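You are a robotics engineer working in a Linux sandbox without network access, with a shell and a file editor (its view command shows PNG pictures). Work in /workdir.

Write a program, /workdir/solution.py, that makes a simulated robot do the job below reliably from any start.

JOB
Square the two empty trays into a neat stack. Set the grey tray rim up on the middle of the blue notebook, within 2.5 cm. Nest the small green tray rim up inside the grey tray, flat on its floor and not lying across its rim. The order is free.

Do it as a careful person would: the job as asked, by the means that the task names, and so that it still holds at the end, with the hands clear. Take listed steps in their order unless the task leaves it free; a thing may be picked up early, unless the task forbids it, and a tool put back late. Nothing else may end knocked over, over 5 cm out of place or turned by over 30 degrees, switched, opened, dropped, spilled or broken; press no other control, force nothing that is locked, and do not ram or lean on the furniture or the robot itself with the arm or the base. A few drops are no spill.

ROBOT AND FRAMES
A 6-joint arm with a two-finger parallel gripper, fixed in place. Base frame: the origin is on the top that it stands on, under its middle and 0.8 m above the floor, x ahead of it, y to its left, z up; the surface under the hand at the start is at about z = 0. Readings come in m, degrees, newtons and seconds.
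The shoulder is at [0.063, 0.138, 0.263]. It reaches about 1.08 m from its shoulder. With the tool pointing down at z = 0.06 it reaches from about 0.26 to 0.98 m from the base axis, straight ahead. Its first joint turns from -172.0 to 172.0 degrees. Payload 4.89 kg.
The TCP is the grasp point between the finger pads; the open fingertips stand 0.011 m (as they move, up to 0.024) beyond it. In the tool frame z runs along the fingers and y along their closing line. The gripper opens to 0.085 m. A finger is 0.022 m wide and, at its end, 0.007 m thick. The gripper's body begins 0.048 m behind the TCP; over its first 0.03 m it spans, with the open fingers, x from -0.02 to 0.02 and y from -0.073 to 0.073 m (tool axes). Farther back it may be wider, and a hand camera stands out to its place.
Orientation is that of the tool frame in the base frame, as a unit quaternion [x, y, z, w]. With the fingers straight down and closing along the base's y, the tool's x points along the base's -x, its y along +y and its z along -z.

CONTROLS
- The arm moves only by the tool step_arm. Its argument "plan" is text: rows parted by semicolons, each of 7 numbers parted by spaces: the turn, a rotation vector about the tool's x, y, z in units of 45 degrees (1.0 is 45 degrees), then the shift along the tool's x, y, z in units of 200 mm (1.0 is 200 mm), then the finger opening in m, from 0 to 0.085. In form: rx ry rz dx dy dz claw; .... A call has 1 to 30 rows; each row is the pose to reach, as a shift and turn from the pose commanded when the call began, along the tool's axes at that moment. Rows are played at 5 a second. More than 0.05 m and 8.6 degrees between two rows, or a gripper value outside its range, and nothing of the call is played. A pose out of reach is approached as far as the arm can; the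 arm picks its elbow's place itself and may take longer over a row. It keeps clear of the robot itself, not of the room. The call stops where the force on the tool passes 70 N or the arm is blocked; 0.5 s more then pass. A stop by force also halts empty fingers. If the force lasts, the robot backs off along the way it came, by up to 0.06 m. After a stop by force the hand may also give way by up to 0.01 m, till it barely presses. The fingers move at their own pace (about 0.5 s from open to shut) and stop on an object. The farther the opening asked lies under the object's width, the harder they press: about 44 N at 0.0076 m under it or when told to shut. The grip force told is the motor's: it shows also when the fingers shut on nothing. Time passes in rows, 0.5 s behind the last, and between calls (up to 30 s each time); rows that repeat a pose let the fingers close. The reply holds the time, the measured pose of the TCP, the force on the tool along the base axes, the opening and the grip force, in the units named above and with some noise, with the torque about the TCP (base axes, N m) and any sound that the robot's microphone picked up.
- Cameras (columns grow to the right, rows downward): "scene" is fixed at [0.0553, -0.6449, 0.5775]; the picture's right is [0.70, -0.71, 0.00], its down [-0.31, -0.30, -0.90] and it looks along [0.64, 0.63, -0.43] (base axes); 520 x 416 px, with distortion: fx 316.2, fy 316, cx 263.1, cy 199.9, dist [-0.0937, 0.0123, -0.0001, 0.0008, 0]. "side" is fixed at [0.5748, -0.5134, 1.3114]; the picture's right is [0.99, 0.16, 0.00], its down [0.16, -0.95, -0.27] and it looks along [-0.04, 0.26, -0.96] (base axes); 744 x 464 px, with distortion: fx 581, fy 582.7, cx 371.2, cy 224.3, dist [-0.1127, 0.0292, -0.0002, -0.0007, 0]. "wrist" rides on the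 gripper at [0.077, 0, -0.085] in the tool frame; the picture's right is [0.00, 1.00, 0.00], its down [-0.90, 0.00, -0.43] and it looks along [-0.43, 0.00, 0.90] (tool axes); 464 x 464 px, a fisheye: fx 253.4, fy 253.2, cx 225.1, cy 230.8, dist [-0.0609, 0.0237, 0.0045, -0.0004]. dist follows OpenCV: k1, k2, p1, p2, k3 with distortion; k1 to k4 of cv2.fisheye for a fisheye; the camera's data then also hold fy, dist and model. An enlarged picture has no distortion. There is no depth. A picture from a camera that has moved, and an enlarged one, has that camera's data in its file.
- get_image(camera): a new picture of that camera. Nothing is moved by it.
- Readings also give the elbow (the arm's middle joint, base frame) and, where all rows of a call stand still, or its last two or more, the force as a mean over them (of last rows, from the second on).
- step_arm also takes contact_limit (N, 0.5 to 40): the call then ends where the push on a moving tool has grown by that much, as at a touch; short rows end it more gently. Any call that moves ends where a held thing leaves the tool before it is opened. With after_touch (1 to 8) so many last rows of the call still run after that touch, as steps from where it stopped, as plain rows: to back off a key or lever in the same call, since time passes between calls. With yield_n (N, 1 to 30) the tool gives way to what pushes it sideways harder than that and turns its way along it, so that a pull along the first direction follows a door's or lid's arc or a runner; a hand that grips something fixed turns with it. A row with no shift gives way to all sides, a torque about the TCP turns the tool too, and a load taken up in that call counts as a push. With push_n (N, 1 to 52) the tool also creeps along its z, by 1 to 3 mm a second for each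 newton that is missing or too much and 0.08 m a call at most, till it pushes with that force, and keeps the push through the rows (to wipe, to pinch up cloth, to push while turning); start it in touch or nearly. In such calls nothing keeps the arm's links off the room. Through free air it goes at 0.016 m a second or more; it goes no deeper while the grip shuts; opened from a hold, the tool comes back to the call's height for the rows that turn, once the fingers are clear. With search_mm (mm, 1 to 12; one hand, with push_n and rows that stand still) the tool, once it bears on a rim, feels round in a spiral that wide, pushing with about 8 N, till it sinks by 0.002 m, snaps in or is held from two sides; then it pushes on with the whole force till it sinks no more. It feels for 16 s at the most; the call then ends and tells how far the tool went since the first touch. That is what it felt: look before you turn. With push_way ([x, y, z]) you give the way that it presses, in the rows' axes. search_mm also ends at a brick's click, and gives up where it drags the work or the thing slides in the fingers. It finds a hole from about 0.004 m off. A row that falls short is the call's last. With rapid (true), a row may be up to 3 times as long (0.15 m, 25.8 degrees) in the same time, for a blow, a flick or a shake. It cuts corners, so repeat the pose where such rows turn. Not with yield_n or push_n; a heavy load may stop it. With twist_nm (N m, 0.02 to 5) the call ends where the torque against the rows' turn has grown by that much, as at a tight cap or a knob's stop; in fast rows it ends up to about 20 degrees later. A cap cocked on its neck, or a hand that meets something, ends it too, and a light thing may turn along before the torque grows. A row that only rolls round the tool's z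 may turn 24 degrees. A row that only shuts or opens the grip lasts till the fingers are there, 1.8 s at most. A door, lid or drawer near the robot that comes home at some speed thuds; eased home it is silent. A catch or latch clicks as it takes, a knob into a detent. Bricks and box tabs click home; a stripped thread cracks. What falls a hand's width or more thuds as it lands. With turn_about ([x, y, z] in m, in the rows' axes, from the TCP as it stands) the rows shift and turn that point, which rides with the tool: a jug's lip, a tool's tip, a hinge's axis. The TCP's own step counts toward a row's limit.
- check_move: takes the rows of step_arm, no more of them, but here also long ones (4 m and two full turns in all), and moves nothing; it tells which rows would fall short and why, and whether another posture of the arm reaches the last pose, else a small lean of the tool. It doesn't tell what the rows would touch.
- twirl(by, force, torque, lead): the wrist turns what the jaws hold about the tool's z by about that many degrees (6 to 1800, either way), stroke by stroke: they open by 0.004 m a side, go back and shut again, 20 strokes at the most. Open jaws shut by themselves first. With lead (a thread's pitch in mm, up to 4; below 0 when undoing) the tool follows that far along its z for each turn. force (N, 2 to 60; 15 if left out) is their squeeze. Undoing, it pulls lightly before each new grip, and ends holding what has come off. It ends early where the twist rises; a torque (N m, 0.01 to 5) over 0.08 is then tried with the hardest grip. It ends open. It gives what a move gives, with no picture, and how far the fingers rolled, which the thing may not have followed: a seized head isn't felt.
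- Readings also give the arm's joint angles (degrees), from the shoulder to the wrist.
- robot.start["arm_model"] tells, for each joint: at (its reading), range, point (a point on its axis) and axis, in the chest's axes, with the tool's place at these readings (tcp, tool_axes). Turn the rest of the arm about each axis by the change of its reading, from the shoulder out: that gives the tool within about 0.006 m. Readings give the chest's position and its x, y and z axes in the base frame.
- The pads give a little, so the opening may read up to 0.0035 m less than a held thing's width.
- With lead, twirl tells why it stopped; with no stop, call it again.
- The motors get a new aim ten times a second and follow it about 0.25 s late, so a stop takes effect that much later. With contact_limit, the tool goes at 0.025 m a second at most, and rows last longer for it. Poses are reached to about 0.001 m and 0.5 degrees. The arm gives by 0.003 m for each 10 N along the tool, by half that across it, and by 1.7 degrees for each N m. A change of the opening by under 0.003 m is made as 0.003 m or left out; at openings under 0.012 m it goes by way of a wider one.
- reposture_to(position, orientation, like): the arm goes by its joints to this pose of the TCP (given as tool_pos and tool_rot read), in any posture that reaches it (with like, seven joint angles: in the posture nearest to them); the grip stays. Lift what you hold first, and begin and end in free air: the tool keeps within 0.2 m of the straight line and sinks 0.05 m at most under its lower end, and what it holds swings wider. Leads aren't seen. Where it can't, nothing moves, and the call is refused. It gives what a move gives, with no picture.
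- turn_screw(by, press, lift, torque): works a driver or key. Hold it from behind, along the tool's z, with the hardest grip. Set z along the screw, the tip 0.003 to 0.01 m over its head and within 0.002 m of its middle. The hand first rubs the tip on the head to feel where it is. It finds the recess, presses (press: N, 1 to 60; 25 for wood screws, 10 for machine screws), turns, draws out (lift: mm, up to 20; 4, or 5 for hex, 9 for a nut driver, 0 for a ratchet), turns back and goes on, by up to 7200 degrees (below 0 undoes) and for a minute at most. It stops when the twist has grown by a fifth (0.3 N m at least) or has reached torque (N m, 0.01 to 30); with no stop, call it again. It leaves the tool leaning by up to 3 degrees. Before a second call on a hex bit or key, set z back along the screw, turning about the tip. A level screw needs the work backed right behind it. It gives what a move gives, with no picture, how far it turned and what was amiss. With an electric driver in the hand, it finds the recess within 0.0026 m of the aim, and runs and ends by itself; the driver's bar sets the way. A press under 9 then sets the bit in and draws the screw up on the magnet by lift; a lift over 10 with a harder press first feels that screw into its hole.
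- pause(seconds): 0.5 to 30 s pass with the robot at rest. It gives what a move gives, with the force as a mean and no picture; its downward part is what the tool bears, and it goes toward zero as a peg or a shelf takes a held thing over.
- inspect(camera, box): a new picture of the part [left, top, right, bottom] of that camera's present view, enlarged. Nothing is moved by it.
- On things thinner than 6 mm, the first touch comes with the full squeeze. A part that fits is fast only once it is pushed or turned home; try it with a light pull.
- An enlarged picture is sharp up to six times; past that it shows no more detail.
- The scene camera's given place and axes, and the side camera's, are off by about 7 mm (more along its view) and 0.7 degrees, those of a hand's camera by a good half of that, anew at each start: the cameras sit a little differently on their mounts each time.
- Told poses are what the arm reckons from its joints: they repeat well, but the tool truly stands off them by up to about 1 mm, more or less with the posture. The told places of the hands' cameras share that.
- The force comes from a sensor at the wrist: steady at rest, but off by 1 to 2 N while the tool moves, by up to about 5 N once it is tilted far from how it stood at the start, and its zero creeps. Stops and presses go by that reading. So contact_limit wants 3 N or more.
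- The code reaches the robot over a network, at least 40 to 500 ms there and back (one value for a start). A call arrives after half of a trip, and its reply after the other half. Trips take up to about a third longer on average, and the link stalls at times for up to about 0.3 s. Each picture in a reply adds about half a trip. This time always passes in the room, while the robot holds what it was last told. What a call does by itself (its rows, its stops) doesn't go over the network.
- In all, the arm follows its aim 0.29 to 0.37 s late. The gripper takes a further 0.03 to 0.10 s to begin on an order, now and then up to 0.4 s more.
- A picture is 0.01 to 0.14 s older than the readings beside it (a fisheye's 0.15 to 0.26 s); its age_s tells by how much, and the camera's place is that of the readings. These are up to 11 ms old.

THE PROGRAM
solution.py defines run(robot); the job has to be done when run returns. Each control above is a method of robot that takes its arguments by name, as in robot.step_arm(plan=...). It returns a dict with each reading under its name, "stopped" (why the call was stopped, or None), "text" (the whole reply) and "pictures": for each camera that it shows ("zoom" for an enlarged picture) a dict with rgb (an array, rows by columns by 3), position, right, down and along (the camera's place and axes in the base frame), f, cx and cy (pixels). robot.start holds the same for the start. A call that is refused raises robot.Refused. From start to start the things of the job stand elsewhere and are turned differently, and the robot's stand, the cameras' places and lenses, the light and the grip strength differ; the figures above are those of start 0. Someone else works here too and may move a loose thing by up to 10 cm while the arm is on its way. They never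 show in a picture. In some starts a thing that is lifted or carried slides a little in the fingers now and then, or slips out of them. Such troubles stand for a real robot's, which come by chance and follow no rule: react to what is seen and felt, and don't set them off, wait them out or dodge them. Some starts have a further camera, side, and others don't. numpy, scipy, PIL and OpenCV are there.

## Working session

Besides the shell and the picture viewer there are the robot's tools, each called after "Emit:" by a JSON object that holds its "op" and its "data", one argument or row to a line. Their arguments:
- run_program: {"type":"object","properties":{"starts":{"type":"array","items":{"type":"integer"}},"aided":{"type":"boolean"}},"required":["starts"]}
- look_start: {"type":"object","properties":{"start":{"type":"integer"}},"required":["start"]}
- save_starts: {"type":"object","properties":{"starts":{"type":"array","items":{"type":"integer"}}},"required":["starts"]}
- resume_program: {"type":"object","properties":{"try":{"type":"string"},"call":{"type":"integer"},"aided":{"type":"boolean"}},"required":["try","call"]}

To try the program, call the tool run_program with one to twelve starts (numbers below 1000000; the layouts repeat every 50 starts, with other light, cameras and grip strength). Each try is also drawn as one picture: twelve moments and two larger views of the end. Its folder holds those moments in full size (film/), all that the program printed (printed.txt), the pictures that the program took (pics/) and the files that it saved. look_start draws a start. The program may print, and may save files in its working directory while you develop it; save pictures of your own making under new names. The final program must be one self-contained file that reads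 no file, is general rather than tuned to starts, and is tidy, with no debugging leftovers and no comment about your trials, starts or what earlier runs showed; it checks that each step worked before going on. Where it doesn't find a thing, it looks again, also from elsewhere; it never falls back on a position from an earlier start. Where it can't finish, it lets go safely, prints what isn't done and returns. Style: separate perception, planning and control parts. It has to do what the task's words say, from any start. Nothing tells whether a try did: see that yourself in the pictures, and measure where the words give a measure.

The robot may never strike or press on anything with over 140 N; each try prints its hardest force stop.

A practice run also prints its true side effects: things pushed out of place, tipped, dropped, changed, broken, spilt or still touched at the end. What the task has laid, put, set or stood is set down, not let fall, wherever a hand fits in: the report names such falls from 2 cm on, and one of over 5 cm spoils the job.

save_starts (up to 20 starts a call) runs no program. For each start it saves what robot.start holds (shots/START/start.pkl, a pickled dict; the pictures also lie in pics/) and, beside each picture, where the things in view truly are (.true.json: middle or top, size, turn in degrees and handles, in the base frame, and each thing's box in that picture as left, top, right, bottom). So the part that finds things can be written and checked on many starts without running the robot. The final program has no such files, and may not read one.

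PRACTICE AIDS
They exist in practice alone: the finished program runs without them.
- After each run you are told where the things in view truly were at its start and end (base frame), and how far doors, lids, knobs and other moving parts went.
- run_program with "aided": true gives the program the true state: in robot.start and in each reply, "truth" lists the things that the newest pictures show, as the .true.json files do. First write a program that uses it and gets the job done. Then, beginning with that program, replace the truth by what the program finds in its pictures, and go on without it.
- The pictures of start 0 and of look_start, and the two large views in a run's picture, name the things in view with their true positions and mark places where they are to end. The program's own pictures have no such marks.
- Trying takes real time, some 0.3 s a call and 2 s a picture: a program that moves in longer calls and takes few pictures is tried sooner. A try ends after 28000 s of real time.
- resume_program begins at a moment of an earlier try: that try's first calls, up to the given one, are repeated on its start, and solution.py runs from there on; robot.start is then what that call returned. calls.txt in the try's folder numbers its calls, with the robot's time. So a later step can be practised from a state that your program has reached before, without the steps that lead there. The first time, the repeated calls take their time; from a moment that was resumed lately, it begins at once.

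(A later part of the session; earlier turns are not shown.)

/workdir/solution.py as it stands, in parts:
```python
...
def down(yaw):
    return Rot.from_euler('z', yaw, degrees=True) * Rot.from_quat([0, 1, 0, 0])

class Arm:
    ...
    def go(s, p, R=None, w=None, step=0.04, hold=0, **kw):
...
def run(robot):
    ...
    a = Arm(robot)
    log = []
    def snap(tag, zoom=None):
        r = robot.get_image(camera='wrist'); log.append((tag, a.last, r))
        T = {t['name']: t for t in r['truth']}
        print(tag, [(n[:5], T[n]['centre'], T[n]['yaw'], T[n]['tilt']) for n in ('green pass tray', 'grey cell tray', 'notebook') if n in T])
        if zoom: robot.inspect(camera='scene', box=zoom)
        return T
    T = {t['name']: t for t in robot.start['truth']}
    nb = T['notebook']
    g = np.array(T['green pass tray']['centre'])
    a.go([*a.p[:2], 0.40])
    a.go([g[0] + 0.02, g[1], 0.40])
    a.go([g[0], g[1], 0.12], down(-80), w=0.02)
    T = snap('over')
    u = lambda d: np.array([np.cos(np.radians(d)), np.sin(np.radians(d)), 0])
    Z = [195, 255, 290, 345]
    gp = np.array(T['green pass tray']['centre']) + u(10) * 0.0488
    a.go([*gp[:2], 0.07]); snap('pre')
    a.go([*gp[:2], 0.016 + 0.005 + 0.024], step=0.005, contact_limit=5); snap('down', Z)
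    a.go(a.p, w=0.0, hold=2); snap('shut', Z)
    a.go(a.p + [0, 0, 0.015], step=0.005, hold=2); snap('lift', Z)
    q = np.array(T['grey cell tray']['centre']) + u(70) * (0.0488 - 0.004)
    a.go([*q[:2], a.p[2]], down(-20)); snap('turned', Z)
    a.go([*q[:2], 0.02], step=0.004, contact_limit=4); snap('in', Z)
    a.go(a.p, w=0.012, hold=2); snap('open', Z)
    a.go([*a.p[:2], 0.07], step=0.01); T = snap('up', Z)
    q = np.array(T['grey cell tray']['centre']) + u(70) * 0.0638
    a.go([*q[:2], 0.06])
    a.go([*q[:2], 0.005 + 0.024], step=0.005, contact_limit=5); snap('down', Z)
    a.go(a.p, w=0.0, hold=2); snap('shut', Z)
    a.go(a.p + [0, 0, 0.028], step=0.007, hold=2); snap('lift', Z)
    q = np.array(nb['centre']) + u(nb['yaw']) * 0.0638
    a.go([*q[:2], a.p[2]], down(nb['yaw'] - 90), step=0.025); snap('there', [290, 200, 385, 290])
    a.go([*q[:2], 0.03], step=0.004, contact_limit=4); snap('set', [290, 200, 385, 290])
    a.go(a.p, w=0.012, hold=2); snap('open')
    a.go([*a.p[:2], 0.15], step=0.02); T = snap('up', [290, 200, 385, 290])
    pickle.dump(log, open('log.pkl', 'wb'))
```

View /workdir/view/a.png

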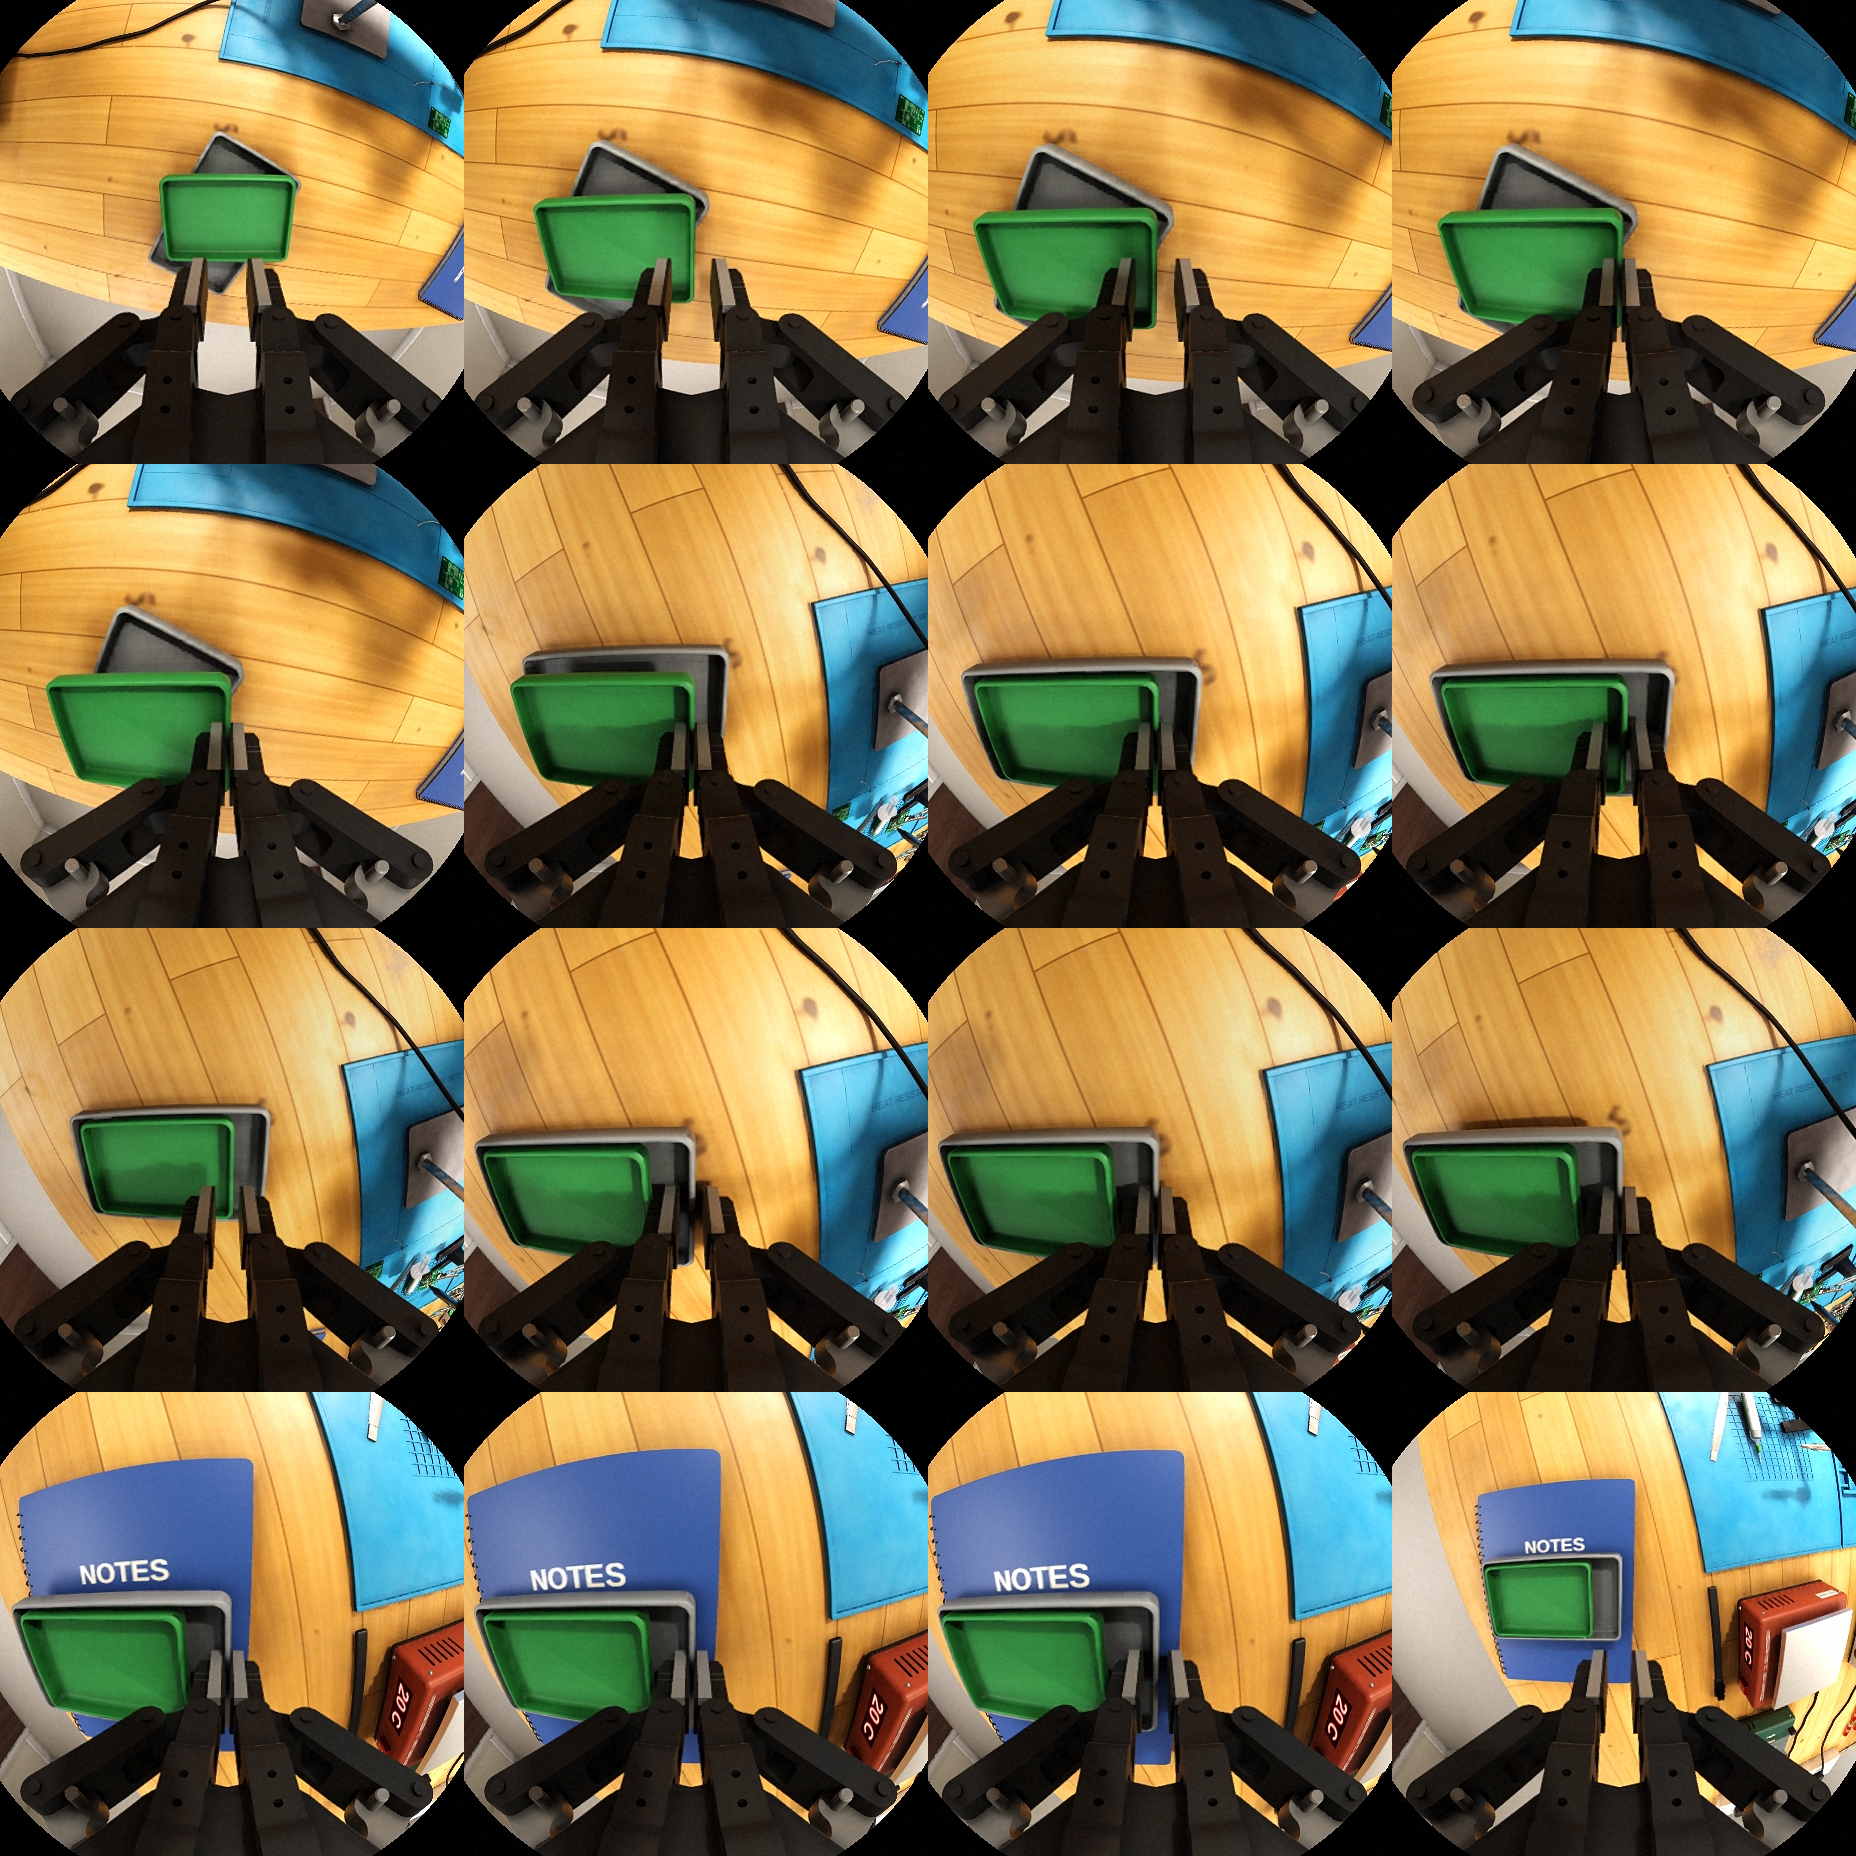

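View /workdir/view/b.png

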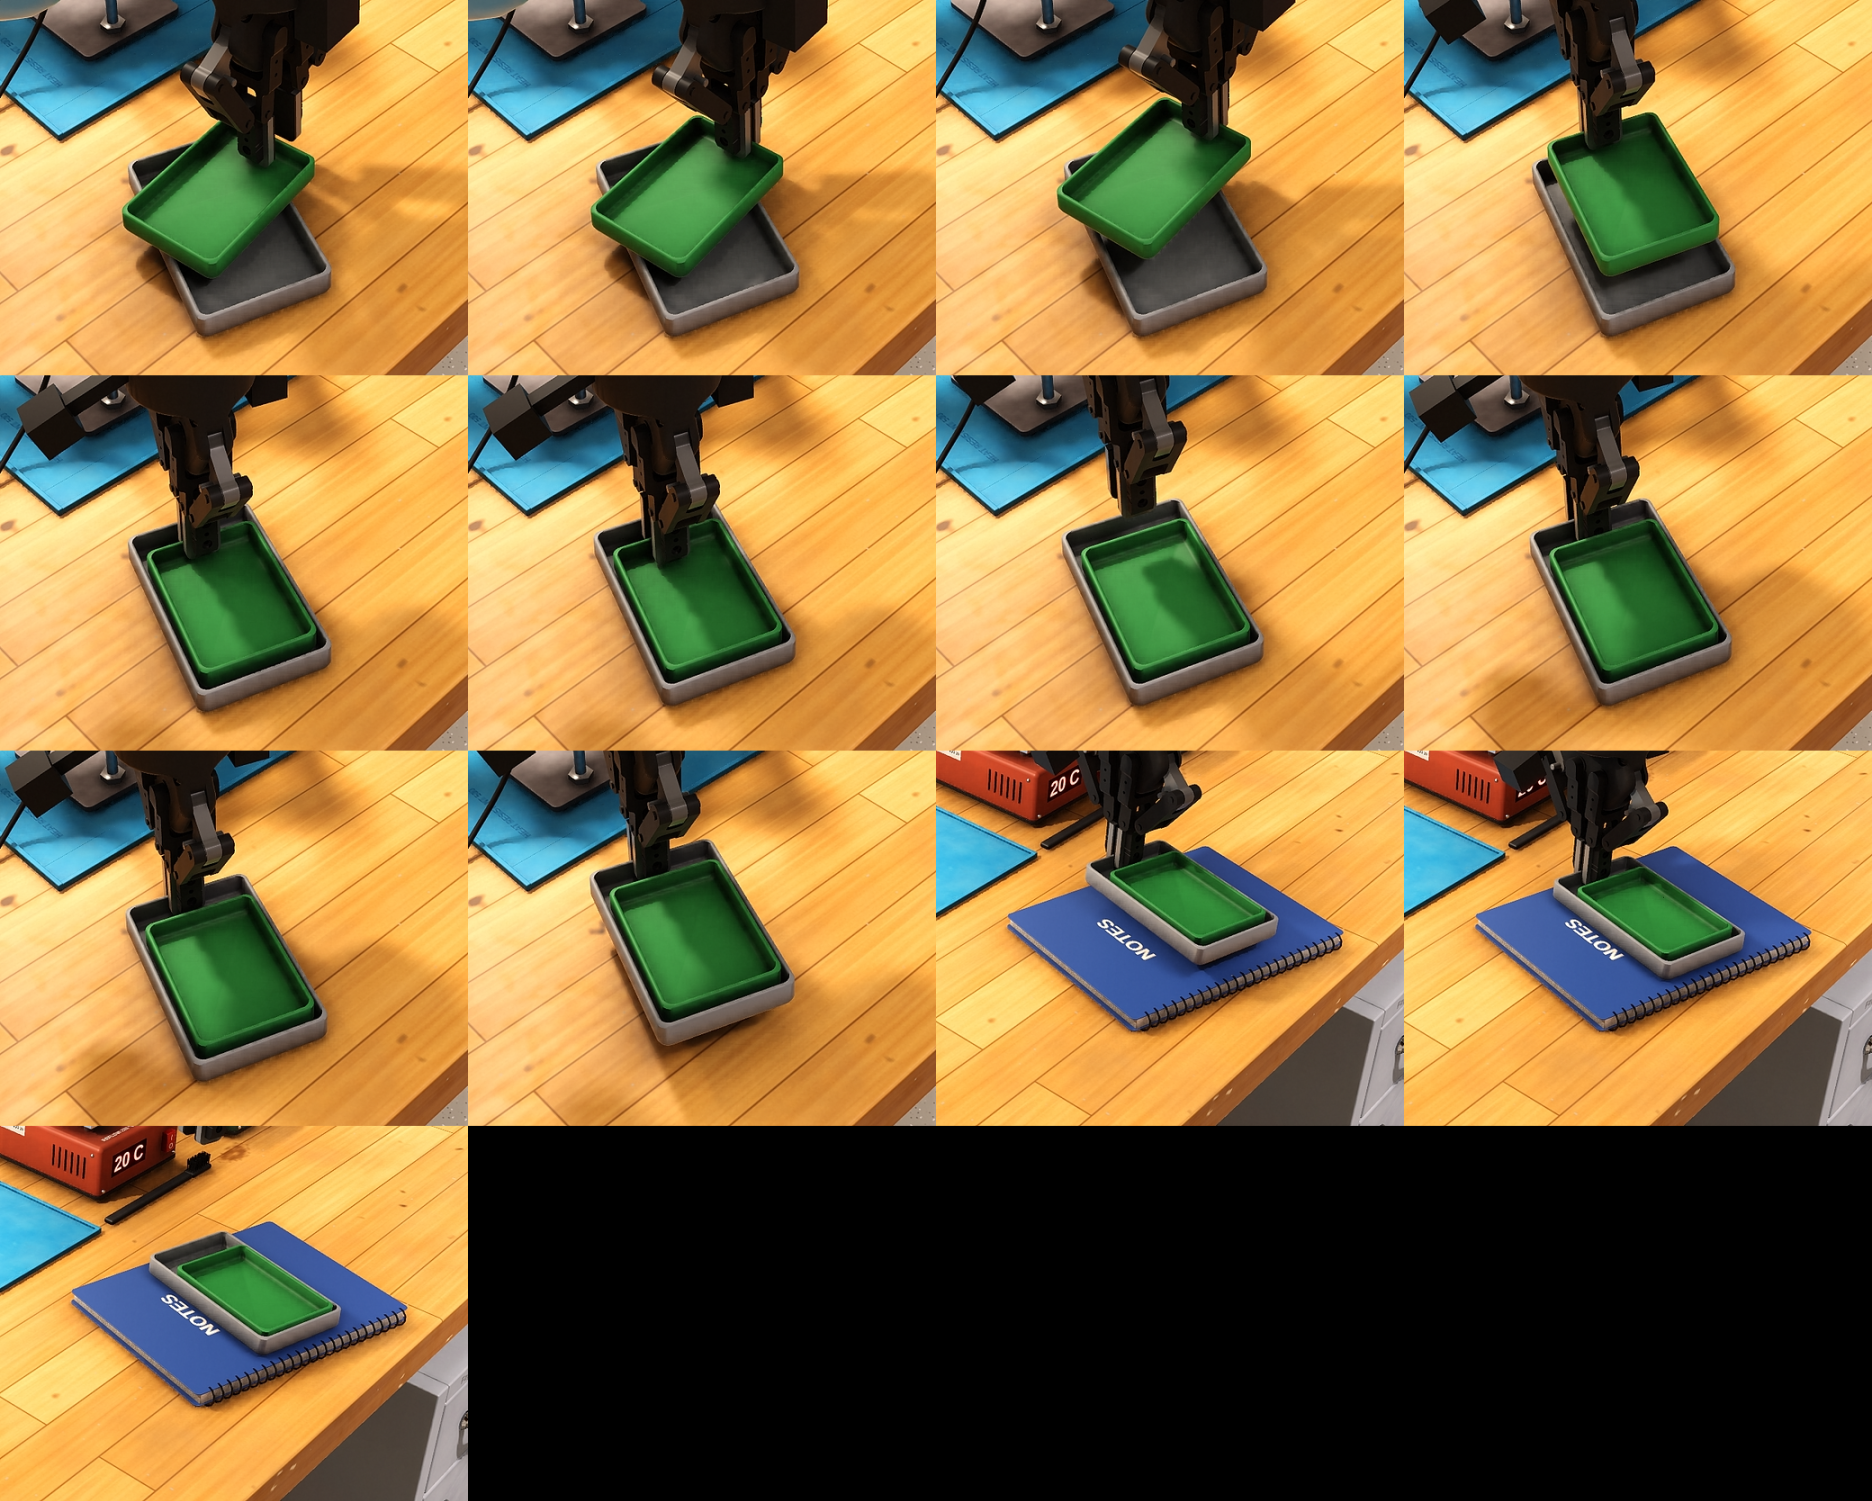

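```bash
cd /workdir; cp solution.py exp2.py; python3 - <<'E'
s=open('exp2.py').read()
head=s[:s.index("    T = {t['name']: t for t in robot.start['truth']}")]
head=head.replace("        if zoom: robot","        if zoom: robot")
body='''
    T = {t['name']: t for t in robot.start['truth']}
    g = np.array(T['green pass tray']['centre'])
    a.go([*a.p[:2], 0.40], w=0.0, hold=3)
    a.go([g[0] + 0.02, g[1], 0.40])
    for w in (0.006, 0.0, 0.008, 0.0, 0.010, 0.0, 0.0125, 0.0, 0.014, 0.0, 0.02):
        a.go(a.p, w=w)
    a.go([g[0], g[1], 0.12], down(-80), w=0.02)
    T = snap('over')
    u = lambda d: np.array([np.cos(np.radians(d)), np.sin(np.radians(d)), 0])
    gp = np.array(T['green pass tray']['centre']) + u(10) * 0.0488
    a.go([*gp[:2], 0.07])
    a.go([*gp[:2], 0.016 + 0.006 + 0.024], step=0.005, contact_limit=5)
    a.go(a.p, w=0.0, hold=2)
    a.go(a.p + [0, 0, 0.015], step=0.005, hold=2)
    q = np.array(T['grey cell tray']['centre']) + u(70) * (0.0488 - 0.002)
    a.go([*q[:2], a.p[2]], down(-20))
    a.go([*q[:2], 0.02], step=0.004, contact_limit=4); snap('in')
    p0 = a.p.copy()
    for ws in ([0.006], [0.008], [0.004, 0.007, 0.010], [0.010], [0.0125], [0.014]):
        for w in ws: a.go(a.p, w=w)
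        snap('open %s' % ws)
        a.go(a.p, w=0.0, hold=1); snap('shut')
    a.go(a.p + [0, 0, 0.002])
    p0 = a.p.copy()
    for d in (0.005, -0.005, 0):
        a.go(p0 + u(160) * d, step=0.001, hold=2); snap('side %s' % d)
    for d in (-0.016, 0):
        a.go(p0 + u(70) * d, step=0.002, hold=2); snap('long %s' % d)
    pickle.dump(log, open('log.pkl', 'wb'))
'''
open('solution.py','w').write(head+body)
E
```

```text
(no output)
```

Emit:
{"op": "run_program", "data": {
  "starts": [0],
  "aided": true
}}

```text
start 0: the program ran to its end; ended at 62 s after 59 calls; force stops 0; side effects: passed tray is still touched; picture: runs/005_start0/film.png
truly, at the start (base frame, m): grey cell tray middle [0.4, -0.22, 0.008], turned 70.0 degrees; notebook middle [0.806, -0.235, 0.007], turned 75.0 degrees; green pass tray middle [0.405, -0.211, 0.023], turned 10.0 degrees; soldering iron middle [0.541, -0.023, 0.139], turned 94.0 degrees; helping hands bar middle [0.652, 0.056, 0.067], turned to 0.0 degrees (shut 0.0, open 35.0); extractor arm middle [0.364, 0.226, 0.257], turned to 0.0 degrees (shut 0.0, open 40.0); alligator clip middle [0.599, 0.021, 0.055], turned to -0.0 degrees (shut 0.0, open 90.0); alligator clip lever middle [0.599, 0.007, 0.058], turned to -0.2 degrees (shut -3.0, open 22.0); alligator clip lever middle [0.712, 0.026, 0.063], turned to -0.1 degrees (shut 0.0, open 22.0); alligator clip middle [0.712, 0.034, 0.06], turned to 0.0 degrees (shut 0.0, open 90.0); prototype circuit board middle [0.596, -0.017, 0.051], turned 2.0 degrees; helping hands stand middle [0.658, 0.065, 0.033], turned 0.0 degrees; screwdriver middle [0.576, 0.185, 0.013], turned 0.0 degrees; copper wire spool middle [0.656, 0.169, 0.012], turned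 0.0 degrees; used solder braid middle [0.618, 0.161, 0.004], turned 0.0 degrees; silicone work mat middle [0.6, 0.059, 0.006], turned 0.0 degrees
truly, at the end (base frame, m): grey cell tray middle [0.4, -0.226, 0.008], turned 70.0 degrees; notebook middle [0.806, -0.235, 0.007], turned 75.0 degrees; green pass tray middle [0.4, -0.222, 0.013], turned 70.0 degrees; iron rest middle [0.498, 0.007, 0.099], turned 0.0 degrees; bare circuit board middle [0.603, -0.069, 0.004], turned -180.0 degrees; resistor middle [0.581, -0.036, 0.004], turned 0.0 degrees; iron cord middle [0.264, -0.014, 0.051]; soldering iron middle [0.541, -0.023, 0.139], turned 94.0 degrees; prototype circuit board middle [0.596, -0.017, 0.051], turned 2.0 degrees; alligator clip lever middle [0.599, 0.007, 0.058], turned to -0.2 degrees (shut -3.0, open 22.0); alligator clip middle [0.599, 0.021, 0.055], turned to -0.0 degrees (shut 0.0, open 90.0); syringe plunger middle [0.622, 0.001, 0.017], slid to 0.0 (shut 0.0, open 0.027); tweezers arm middle [0.666, -0.031, 0.007], turned to -0.0 degrees (shut 0.0, open 2.0); tweezers middle [0.665, -0.033, 0.004], turned 0.0 degrees; solder paste syringe middle [0.678, 0.0, 0.015], turned 0.0 degrees; silicone work mat middle [0.6, 0.059, 0.006], turned 0.0 degrees
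truly, parts that move: helping hands bar turns from 0 (shut) to 35 (open) degrees: 0 at the start, 0 to 0 on the way, 0 at the end; extractor arm turns from 0 (shut) to 40 (open) degrees: 0 at the start, 0 to 0 on the way, 0 at the end; alligator clip turns from 0 (shut) to 90 (open) degrees: -0 at the start, -0 to -0 on the way, -0 at the end; alligator clip lever turns from -3 (shut) to 22 (open) degrees: -0.2 at the start, -0.2 to -0.2 on the way, -0.2 at the end; alligator clip lever turns from 0 (shut) to 22 (open) degrees: -0.1 at the start, -0.1 to -0.1 on the way, -0.1 at the end; alligator clip turns from 0 (shut) to 90 (open) degrees: 0 at the start, 0 to 0 on the way, 0 at the end; alligator clip lever turns from -3 (shut) to 22 (open) degrees: -0.2 at the start, -0.2 to -0.2 on the way, -0.2 at the end; alligator clip turns from 0 (shut) to 90 (open) degrees: -0 at the start, -0 to -0 on the way, -0 at the end
6, 0.3] [-0.06, 0.0, 0.0] 0.0029 38.0 None ['mean force']
shut [('green', [0.401, -0.222, 0.011], 70.0, 0), ('grey ', [0.402, -0.216, 0.008], 70.0, 0), ('noteb', [0.806, -0.235, 0.007], 75.0, 0)]
goal [ 0.4164 -0.1761  0.0339] 0.014 | 46.9 [0.4162, -0.1762, 0.0338] [0.173, 0.985, -0.002, -0.001] [0.0, 0.5, 0.0] [-0.08, 0.03, -0.01] 0.0141 0.1 None ['mean force']
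open [0.014] [('green', [0.401, -0.222, 0.011], 70.0, 0), ('grey ', [0.402, -0.216, 0.008], 70.0, 0), ('noteb', [0.806, -0.235, 0.007], 75.0, 0)]
goal [ 0.4164 -0.1761  0.0339] 0.0 | 48.2 [0.4162, -0.1762, 0.0337] [0.173, 0.985, 0.002, 0.001] [-0.1, 0.2, 0.0] [0.0, 0.01, -0.01] 0.0029 38.5 None ['mean force']
shut [('green', [0.401, -0.222, 0.011], 70.0, 0), ('grey ', [0.402, -0.216, 0.008], 70.0, 0), ('noteb', [0.806, -0.235, 0.007], 75.0, 0)]
goal [ 0.4164 -0.1761  0.0359] 0.0 | 49.1 [0.4162, -0.1759, 0.0353] [0.173, 0.985, 0.002, 0.002] [-0.1, 0.1, -0.8] [0.03, 0.0, -0.01] 0.0029 38.3 None []
goal [ 0.4117 -0.1744  0.0359] 0.0 | 51.2 [0.4118, -0.1744, 0.0359] [0.172, 0.985, 0.002, 0.002] [0.3, 0.3, -0.3] [-0.02, 0.02, 0.02] 0.0029 38.8 None ['mean force']
side 0.005 [('green', [0.396, -0.22, 0.013], 70.0, 0), ('grey ', [0.4, -0.215, 0.008], 70.0, 0), ('noteb', [0.806, -0.235, 0.007], 75.0, 0)]
goal [ 0.4211 -0.1778  0.0359] 0.0 | 54.5 [0.4206, -0.1775, 0.0358] [0.173, 0.985, 0.002, 0.001] [-0.3, 0.7, -0.8] [-0.06, -0.01, 0.0] 0.0029 38.8 None ['mean force']
side -0.005 [('green', [0.405, -0.224, 0.013], 70.0, 1), ('grey ', [0.405, -0.217, 0.008], 70.0, 0), ('noteb', [0.806, -0.235, 0.007], 75.0, 0)]
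goal [ 0.4164 -0.1761  0.0359] 0.0 | 56.6 [0.4163, -0.1758, 0.0363] [0.173, 0.985, -0.001, 0.0] [0.0, 0.3, -0.5] [-0.02, 0.01, 0.0] 0.0029 38.5 None ['mean force']
side 0 [('green', [0.401, -0.222, 0.013], 70.0, 0), ('grey ', [0.405, -0.216, 0.008], 70.0, 0), ('noteb', [0.806, -0.235, 0.007], 75.0, 0)]
goal [ 0.4109 -0.1911  0.0359] 0.0 | 59.3 [0.4105, -0.1906, 0.0359] [0.173, 0.985, -0.001, 0.0] [0.2, 1.1, -0.9] [-0.11, 0.03, 0.0] 0.0029 38.6 None ['mean force']
long -0.016 [('green', [0.394, -0.237, 0.013], 70.0, 0), ('grey ', [0.4, -0.226, 0.008], 70.0, 0), ('noteb', [0.806, -0.235, 0.007], 75.0, 0)]
goal [ 0.4164 -0.1761  0.0359] 0.0 | 62.0 [0.4156, -0.1764, 0.0358] [0.173, 0.985, -0.001, 0.0] [-0.1, -0.2, -0.7] [0.06, -0.02, 0.0] 0.0029 38.2 None ['mean force']
long 0 [('green', [0.4, -0.222, 0.013], 70.0, 0), ('grey ', [0.4, -0.226, 0.008], 70.0, 0), ('noteb', [0.806, -0.235, 0.007], 75.0, 0)]
```

```bash
cd /workdir; python3 - <<'E'
import re
for l in open('runs/005_start0/printed.txt'):
    if l.startswith('goal'):
        a,b=l.split('|'); t=b.split(']')
        print('   ',a[5:], t[0][:40], t[4][:30])
    else: print(l[:110])
E
```

```text
    [0.6006 0.1203 0.4   ] 0.0   1.9 [0.6004, 0.1207, 0.3998  0.0 35.0 None ['mean force'
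    [ 0.425 -0.211  0.4  ] 0.0   4.5 [0.4243, -0.2108, 0.4  0.0 35.8 None [
    [ 0.425 -0.211  0.4  ] 0.006   5.6 [0.4246, -0.2105, 0.4  0.0061 0.1 None ['mean force'
    [ 0.425 -0.211  0.4  ] 0.0   6.6 [0.4246, -0.2105, 0.4  0.0 35.6 None ['mean force'
    [ 0.425 -0.211  0.4  ] 0.008   7.7 [0.4246, -0.2105, 0.3999  0.008 0.0 None ['mean force'
    [ 0.425 -0.211  0.4  ] 0.0   8.5 [0.4245, -0.2105, 0.3998  0.0 35.3 None ['mean force'
    [ 0.425 -0.211  0.4  ] 0.01   9.5 [0.4245, -0.2106, 0.4005  0.0101 0.0 None ['mean force'
    [ 0.425 -0.211  0.4  ] 0.0   10.6 [0.4245, -0.2105, 0.4005  0.0 35.2 None ['mean force'
    [ 0.425 -0.211  0.4  ] 0.0125   12.1 [0.4245, -0.2105, 0.4004  0.0127 0.0 None ['mean force'
    [ 0.425 -0.211  0.4  ] 0.0   13.1 [0.4245, -0.2105, 0.4004  0.0 35.3 None ['mean force'
    [ 0.425 -0.211  0.4  ] 0.014   14.2 [0.4245, -0.2105, 0.4003  0.0141 0.1 None ['mean force'
    [ 0.425 -0.211  0.4  ] 0.0   15.2 [0.4245, -0.2105, 0.4003  0.0 35.9 None ['mean force'
    [ 0.425 -0.211  0.4  ] 0.02   16.2 [0.4245, -0.2105, 0.4002  0.0199 0.0 None ['mean force'
    [ 0.405 -0.211  0.12 ] 0.02   19.1 [0.405, -0.2109, 0.1201  0.0199 0.1 None [
over [('green', [0.405, -0.211, 0.023], 10.0, 0), ('grey ', [0.4, -0.22, 0.008], 70.0, 0), ('noteb', [0.806, -
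    [ 0.4531 -0.2025  0.07  ] 0.02   20.2 [0.453, -0.2021, 0.0703  0.0199 0.1 None [
    [ 0.4531 -0.2025  0.046 ] 0.02   21.9 [0.4531, -0.2021, 0.0461  0.0199 0.1 None [
    [ 0.4531 -0.2025  0.046 ] 0.0   23.5 [0.4531, -0.2021, 0.0461  0.0029 39.3 None ['mean force
    [ 0.4531 -0.2025  0.061 ] 0.0   25.1 [0.4531, -0.2022, 0.0613  0.0029 38.4 None ['mean force
    [ 0.416 -0.176  0.061] 0.0   27.4 [0.4163, -0.176, 0.0617  0.0029 39.0 None [
    [ 0.416 -0.176  0.02 ] 0.0   29.8 [0.4164, -0.1761, 0.0339  0.0029 39.2 stopped in row 9:
in [('green', [0.4, -0.222, 0.011], 70.0, 0), ('grey ', [0.4, -0.22, 0.008], 70.0, 0), ('noteb', [0.806, -0.23
    [ 0.4164 -0.1761  0.0339] 0.006   31.3 [0.4163, -0.176, 0.0339  0.0061 0.1 None ['mean force'
open [0.006] [('green', [0.401, -0.221, 0.011], 70.0, 0), ('grey ', [0.402, -0.216, 0.008], 70.0, 0), ('noteb'
    [ 0.4164 -0.1761  0.0339] 0.0   32.6 [0.4164, -0.176, 0.0339  0.0029 38.8 None ['mean force
shut [('green', [0.401, -0.222, 0.011], 70.0, 0), ('grey ', [0.402, -0.216, 0.008], 70.0, 0), ('noteb', [0.806
    [ 0.4164 -0.1761  0.0339] 0.008   34.1 [0.4164, -0.176, 0.0339  0.008 0.1 None ['mean force'
open [0.008] [('green', [0.401, -0.222, 0.011], 70.0, 0), ('grey ', [0.402, -0.216, 0.008], 70.0, 0), ('noteb'
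    [ 0.4164 -0.1761  0.0339] 0.0   35.5 [0.4164, -0.176, 0.0339  0.0029 39.3 None ['mean force
shut [('green', [0.401, -0.222, 0.011], 70.0, 0), ('grey ', [0.402, -0.216, 0.008], 70.0, 0), ('noteb', [0.806
    [ 0.4164 -0.1761  0.0339] 0.004   37.0 [0.4164, -0.176, 0.0339  0.0029 9.0 None ['mean force'
    [ 0.4164 -0.1761  0.0339] 0.007   38.4 [0.4164, -0.176, 0.0339  0.0061 0.1 None ['mean force'
    [ 0.4164 -0.1761  0.0339] 0.01   39.4 [0.4164, -0.176, 0.0339  0.0101 0.1 None ['mean force'
open [0.004, 0.007, 0.01] [('green', [0.401, -0.222, 0.011], 70.0, 0), ('grey ', [0.402, -0.216, 0.008], 70.0,
    [ 0.4164 -0.1761  0.0339] 0.0   40.7 [0.4164, -0.176, 0.0339  0.0029 38.8 None ['mean force
shut [('green', [0.401, -0.222, 0.011], 70.0, 0), ('grey ', [0.402, -0.216, 0.008], 70.0, 0), ('noteb', [0.806
    [ 0.4164 -0.1761  0.0339] 0.01   42.1 [0.4164, -0.176, 0.0338  0.0101 0.2 None ['mean force'
open [0.01] [('green', [0.401, -0.222, 0.011], 70.0, 0), ('grey ', [0.402, -0.216, 0.008], 70.0, 0), ('noteb',
    [ 0.4164 -0.1761  0.0339] 0.0   43.4 [0.4164, -0.176, 0.0338  0.0029 38.7 None ['mean force
shut [('green', [0.401, -0.222, 0.011], 70.0, 0), ('grey ', [0.402, -0.216, 0.008], 70.0, 0), ('noteb', [0.806
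    [ 0.4164 -0.1761  0.0339] 0.0125   44.5 [0.4164, -0.1759, 0.0338  0.0127 0.0 None ['mean force'
open [0.0125] [('green', [0.401, -0.222, 0.011], 70.0, 0), ('grey ', [0.402, -0.216, 0.008], 70.0, 0), ('noteb
    [ 0.4164 -0.1761  0.0339] 0.0   45.8 [0.4164, -0.1759, 0.0338  0.0029 38.0 None ['mean force
shut [('green', [0.401, -0.222, 0.011], 70.0, 0), ('grey ', [0.402, -0.216, 0.008], 70.0, 0), ('noteb', [0.806
    [ 0.4164 -0.1761  0.0339] 0.014   46.9 [0.4162, -0.1762, 0.0338  0.0141 0.1 None ['mean force'
open [0.014] [('green', [0.401, -0.222, 0.011], 70.0, 0), ('grey ', [0.402, -0.216, 0.008], 70.0, 0), ('noteb'
    [ 0.4164 -0.1761  0.0339] 0.0   48.2 [0.4162, -0.1762, 0.0337  0.0029 38.5 None ['mean force
shut [('green', [0.401, -0.222, 0.011], 70.0, 0), ('grey ', [0.402, -0.216, 0.008], 70.0, 0), ('noteb', [0.806
    [ 0.4164 -0.1761  0.0359] 0.0   49.1 [0.4162, -0.1759, 0.0353  0.0029 38.3 None [
    [ 0.4117 -0.1744  0.0359] 0.0   51.2 [0.4118, -0.1744, 0.0359  0.0029 38.8 None ['mean force
side 0.005 [('green', [0.396, -0.22, 0.013], 70.0, 0), ('grey ', [0.4, -0.215, 0.008], 70.0, 0), ('noteb', [0.
    [ 0.4211 -0.1778  0.0359] 0.0   54.5 [0.4206, -0.1775, 0.0358  0.0029 38.8 None ['mean force
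side -0.005 [('green', [0.405, -0.224, 0.013], 70.0, 1), ('grey ', [0.405, -0.217, 0.008], 70.0, 0), ('noteb',
    [ 0.4164 -0.1761  0.0359] 0.0   56.6 [0.4163, -0.1758, 0.0363  0.0029 38.5 None ['mean force
side 0 [('green', [0.401, -0.222, 0.013], 70.0, 0), ('grey ', [0.405, -0.216, 0.008], 70.0, 0), ('noteb', [0.8
    [ 0.4109 -0.1911  0.0359] 0.0   59.3 [0.4105, -0.1906, 0.0359  0.0029 38.6 None ['mean force
long -0.016 [('green', [0.394, -0.237, 0.013], 70.0, 0), ('grey ', [0.4, -0.226, 0.008], 70.0, 0), ('noteb', [
    [ 0.4164 -0.1761  0.0359] 0.0   62.0 [0.4156, -0.1764, 0.0358  0.0029 38.2 None ['mean force
long 0 [('green', [0.4, -0.222, 0.013], 70.0, 0), ('grey ', [0.4, -0.226, 0.008], 70.0, 0), ('noteb', [0.806, 
```

```bash
cd /workdir; cat > solution.py <<'E'
import numpy as np, pickle
from scipy.spatial.transform import Rotation as Rot

def down(yaw):
    return Rot.from_euler('z', yaw, degrees=True) * Rot.from_quat([0, 1, 0, 0])
u = lambda d: np.array([np.cos(np.radians(d)), np.sin(np.radians(d)), 0])
def near(a, ref, per): return ref + (a - ref + per / 2) % per - per / 2

class Arm:
    def __init__(s, robot):
        s.r = robot; s.last = robot.start; s.w = 0.085
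        s.p = np.array(s.last['tool_pos']); s.yaw = 0.0
    def go(s, p, yaw=None, w=None, step=0.04, hold=0, **kw):
        p = np.array(p, float); yaw = s.yaw if yaw is None else yaw
        w = s.w if w is None else w
        d = down(s.yaw).inv().apply(p - s.p); rv = np.array([0, 0, -(yaw - s.yaw)])
        n = int(max(1, np.ceil(np.linalg.norm(d) / step), np.ceil(np.linalg.norm(rv) / 8)))
        n = min(n, 30 - hold)
        rows = ['%.5f %.5f %.5f %.5f %.5f %.5f %.4f' % (*(rv * k / n / 45), *(d * k / n / 0.2), w) for k in range(1, n + 1)]
        rows += rows[-1:] * hold
        s.last = l = s.r.step_arm(plan=';'.join(rows), **kw)
        s.p, s.yaw, s.w = p, yaw, w
        if s.last['stopped']:
            s.p = np.array(s.last['tool_pos']); x = Rot.from_quat(s.last['tool_rot']).apply([-1, 0, 0]); s.yaw = near(np.degrees(np.arctan2(x[1], x[0])), yaw, 360)
        print('   go', p.round(4), round(yaw), w, '|', l['clock'], l['tool_pos'], l['wrist_force'], l['width'], l['grasp_force'], l['stopped'], {k: l[k] for k in l if k not in robot_keys})
        return s.last
robot_keys = {'mean force'}
def run(robot):
    robot_keys.update(robot.start.keys()); robot_keys.add("joints allow a turn about the tool's z of")
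    a = Arm(robot)
    log = []; T = {}
    N = {'green pass tray': 'green', 'grey cell tray': 'grey', 'notebook': 'book'}
    def upd(r):
        for t in r['truth']:
            if t['name'] in N: T[N[t['name']]] = t
    def snap(tag):
        r = robot.get_image(camera='wrist'); upd(r)
        log.append((tag, {k: v for k, v in a.last.items() if k != 'truth'}, r['pictures']['wrist'], dict(T)))
        print(tag, [(n, T[n]['centre'], T[n]['yaw'], T[n]['tilt']) for n in sorted(T)])
    C = lambda n: np.array(T[n]['centre'])
    def beta(p): return np.degrees(np.arctan2(p[1], p[0] - 0.06))
    def view(c, yaw, z, tag):
        a.go([*(c + 0.077 * u(yaw))[:2], z], yaw, hold=1); snap(tag)
    upd(robot.start)
    print('start', [(n, T[n]['centre'], T[n]['yaw'], T[n]['tilt']) for n in sorted(T)])
    rel = [0.0125, 0.014, 0.016][int(round(a.p[0] * 1e4)) % 3]
    a.go([*a.p[:2], 0.40], w=0.018)
    b = beta(C('green'))
    view(C('green'), b, 0.40, 'high')
    view(C('green'), b, 0.2, 'mid')
    view(C('green'), b + 90, 0.08, 'cal')
    view(C('green'), b, 0.08, 'cal')
    view(C('green'), b - 90, 0.08, 'cal')
    for it in range(3):
        gy = near(T['green']['yaw'], b + 20, 180)
        gp = C('green') + u(gy) * 0.0485
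        a.go([*gp[:2], 0.07], gy - 90); snap('pre')
        if np.linalg.norm(C('green') + u(gy) * 0.0485 - gp) > 0.002: continue
        a.go([*gp[:2], gp[2] - 0.001 + 0.024], step=0.005, contact_limit=5)
        a.go(a.p, w=0.0, hold=1); snap('shut')
        a.go([*a.p[:2], 0.060], step=0.005, hold=1)
        if a.last['width'] < 0.001: snap('lost'); a.go([*a.p[:2], 0.08], w=0.018); continue
        ty = near(T['grey']['yaw'], gy, 180)
        q = C('grey') + u(ty) * (0.0485 - 0.002)
        a.go([*q[:2], a.p[2]], ty - 90, hold=1); snap('hover')
        if a.last['width'] < 0.001: a.go([*a.p[:2], 0.08], w=0.018); snap('lost'); continue
        e = C('grey') - u(ty) * 0.002 - C('green')
        a.go([*(a.p + e)[:2], 0.053], hold=1); snap('hover')
        a.go([*a.p[:2], 0.028], step=0.004, contact_limit=4); snap('in')
        a.go(a.p, w=rel)
        a.go([*a.p[:2], 0.08], step=0.015)
        view(C('grey'), a.yaw, 0.08, 'check')
        if C('green')[2] < 0.012: break
        a.go(a.p, w=0.018)
    for it in range(3):
        view(C('book'), beta(C('book')), 0.2, 'book')
        gy = near(T['grey']['yaw'], beta(C('grey')), 180)
        a.go([*C('grey')[:2], 0.06], gy, w=0.085); snap('pre')
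        a.go([*C('grey')[:2], C('grey')[2] - 0.008 + 0.003 + 0.013], step=0.005, contact_limit=5)
        a.go(a.p, w=0.0, hold=1); snap('shut')
        a.go([*a.p[:2], 0.045], step=0.007, hold=1)
        if a.last['width'] < 0.07: a.go([*a.p[:2], 0.08], w=0.018); snap('lost'); continue
        a.go([*C('book')[:2], 0.045], near(T['book']['yaw'], gy, 90), step=0.025, hold=1); snap('hover')
        if a.last['width'] < 0.07 or a.last['stopped']: a.go(a.p, w=0.085); a.go([*a.p[:2], 0.08]); snap('lost'); continue
        a.go([*(a.p + C('book') - C('grey'))[:2], 0.045])
        a.go([*a.p[:2], 0.02], step=0.004, contact_limit=4)
        a.go(a.p, w=0.085)
        a.go([*a.p[:2], 0.08], step=0.015)
        a.go(a.p, w=0.018)
        view(C('grey'), a.yaw, 0.10, 'final')
        break
    pickle.dump(log, open('log.pkl', 'wb'))
E
cp solution.py exp3.py
```

```text
(no output)
```

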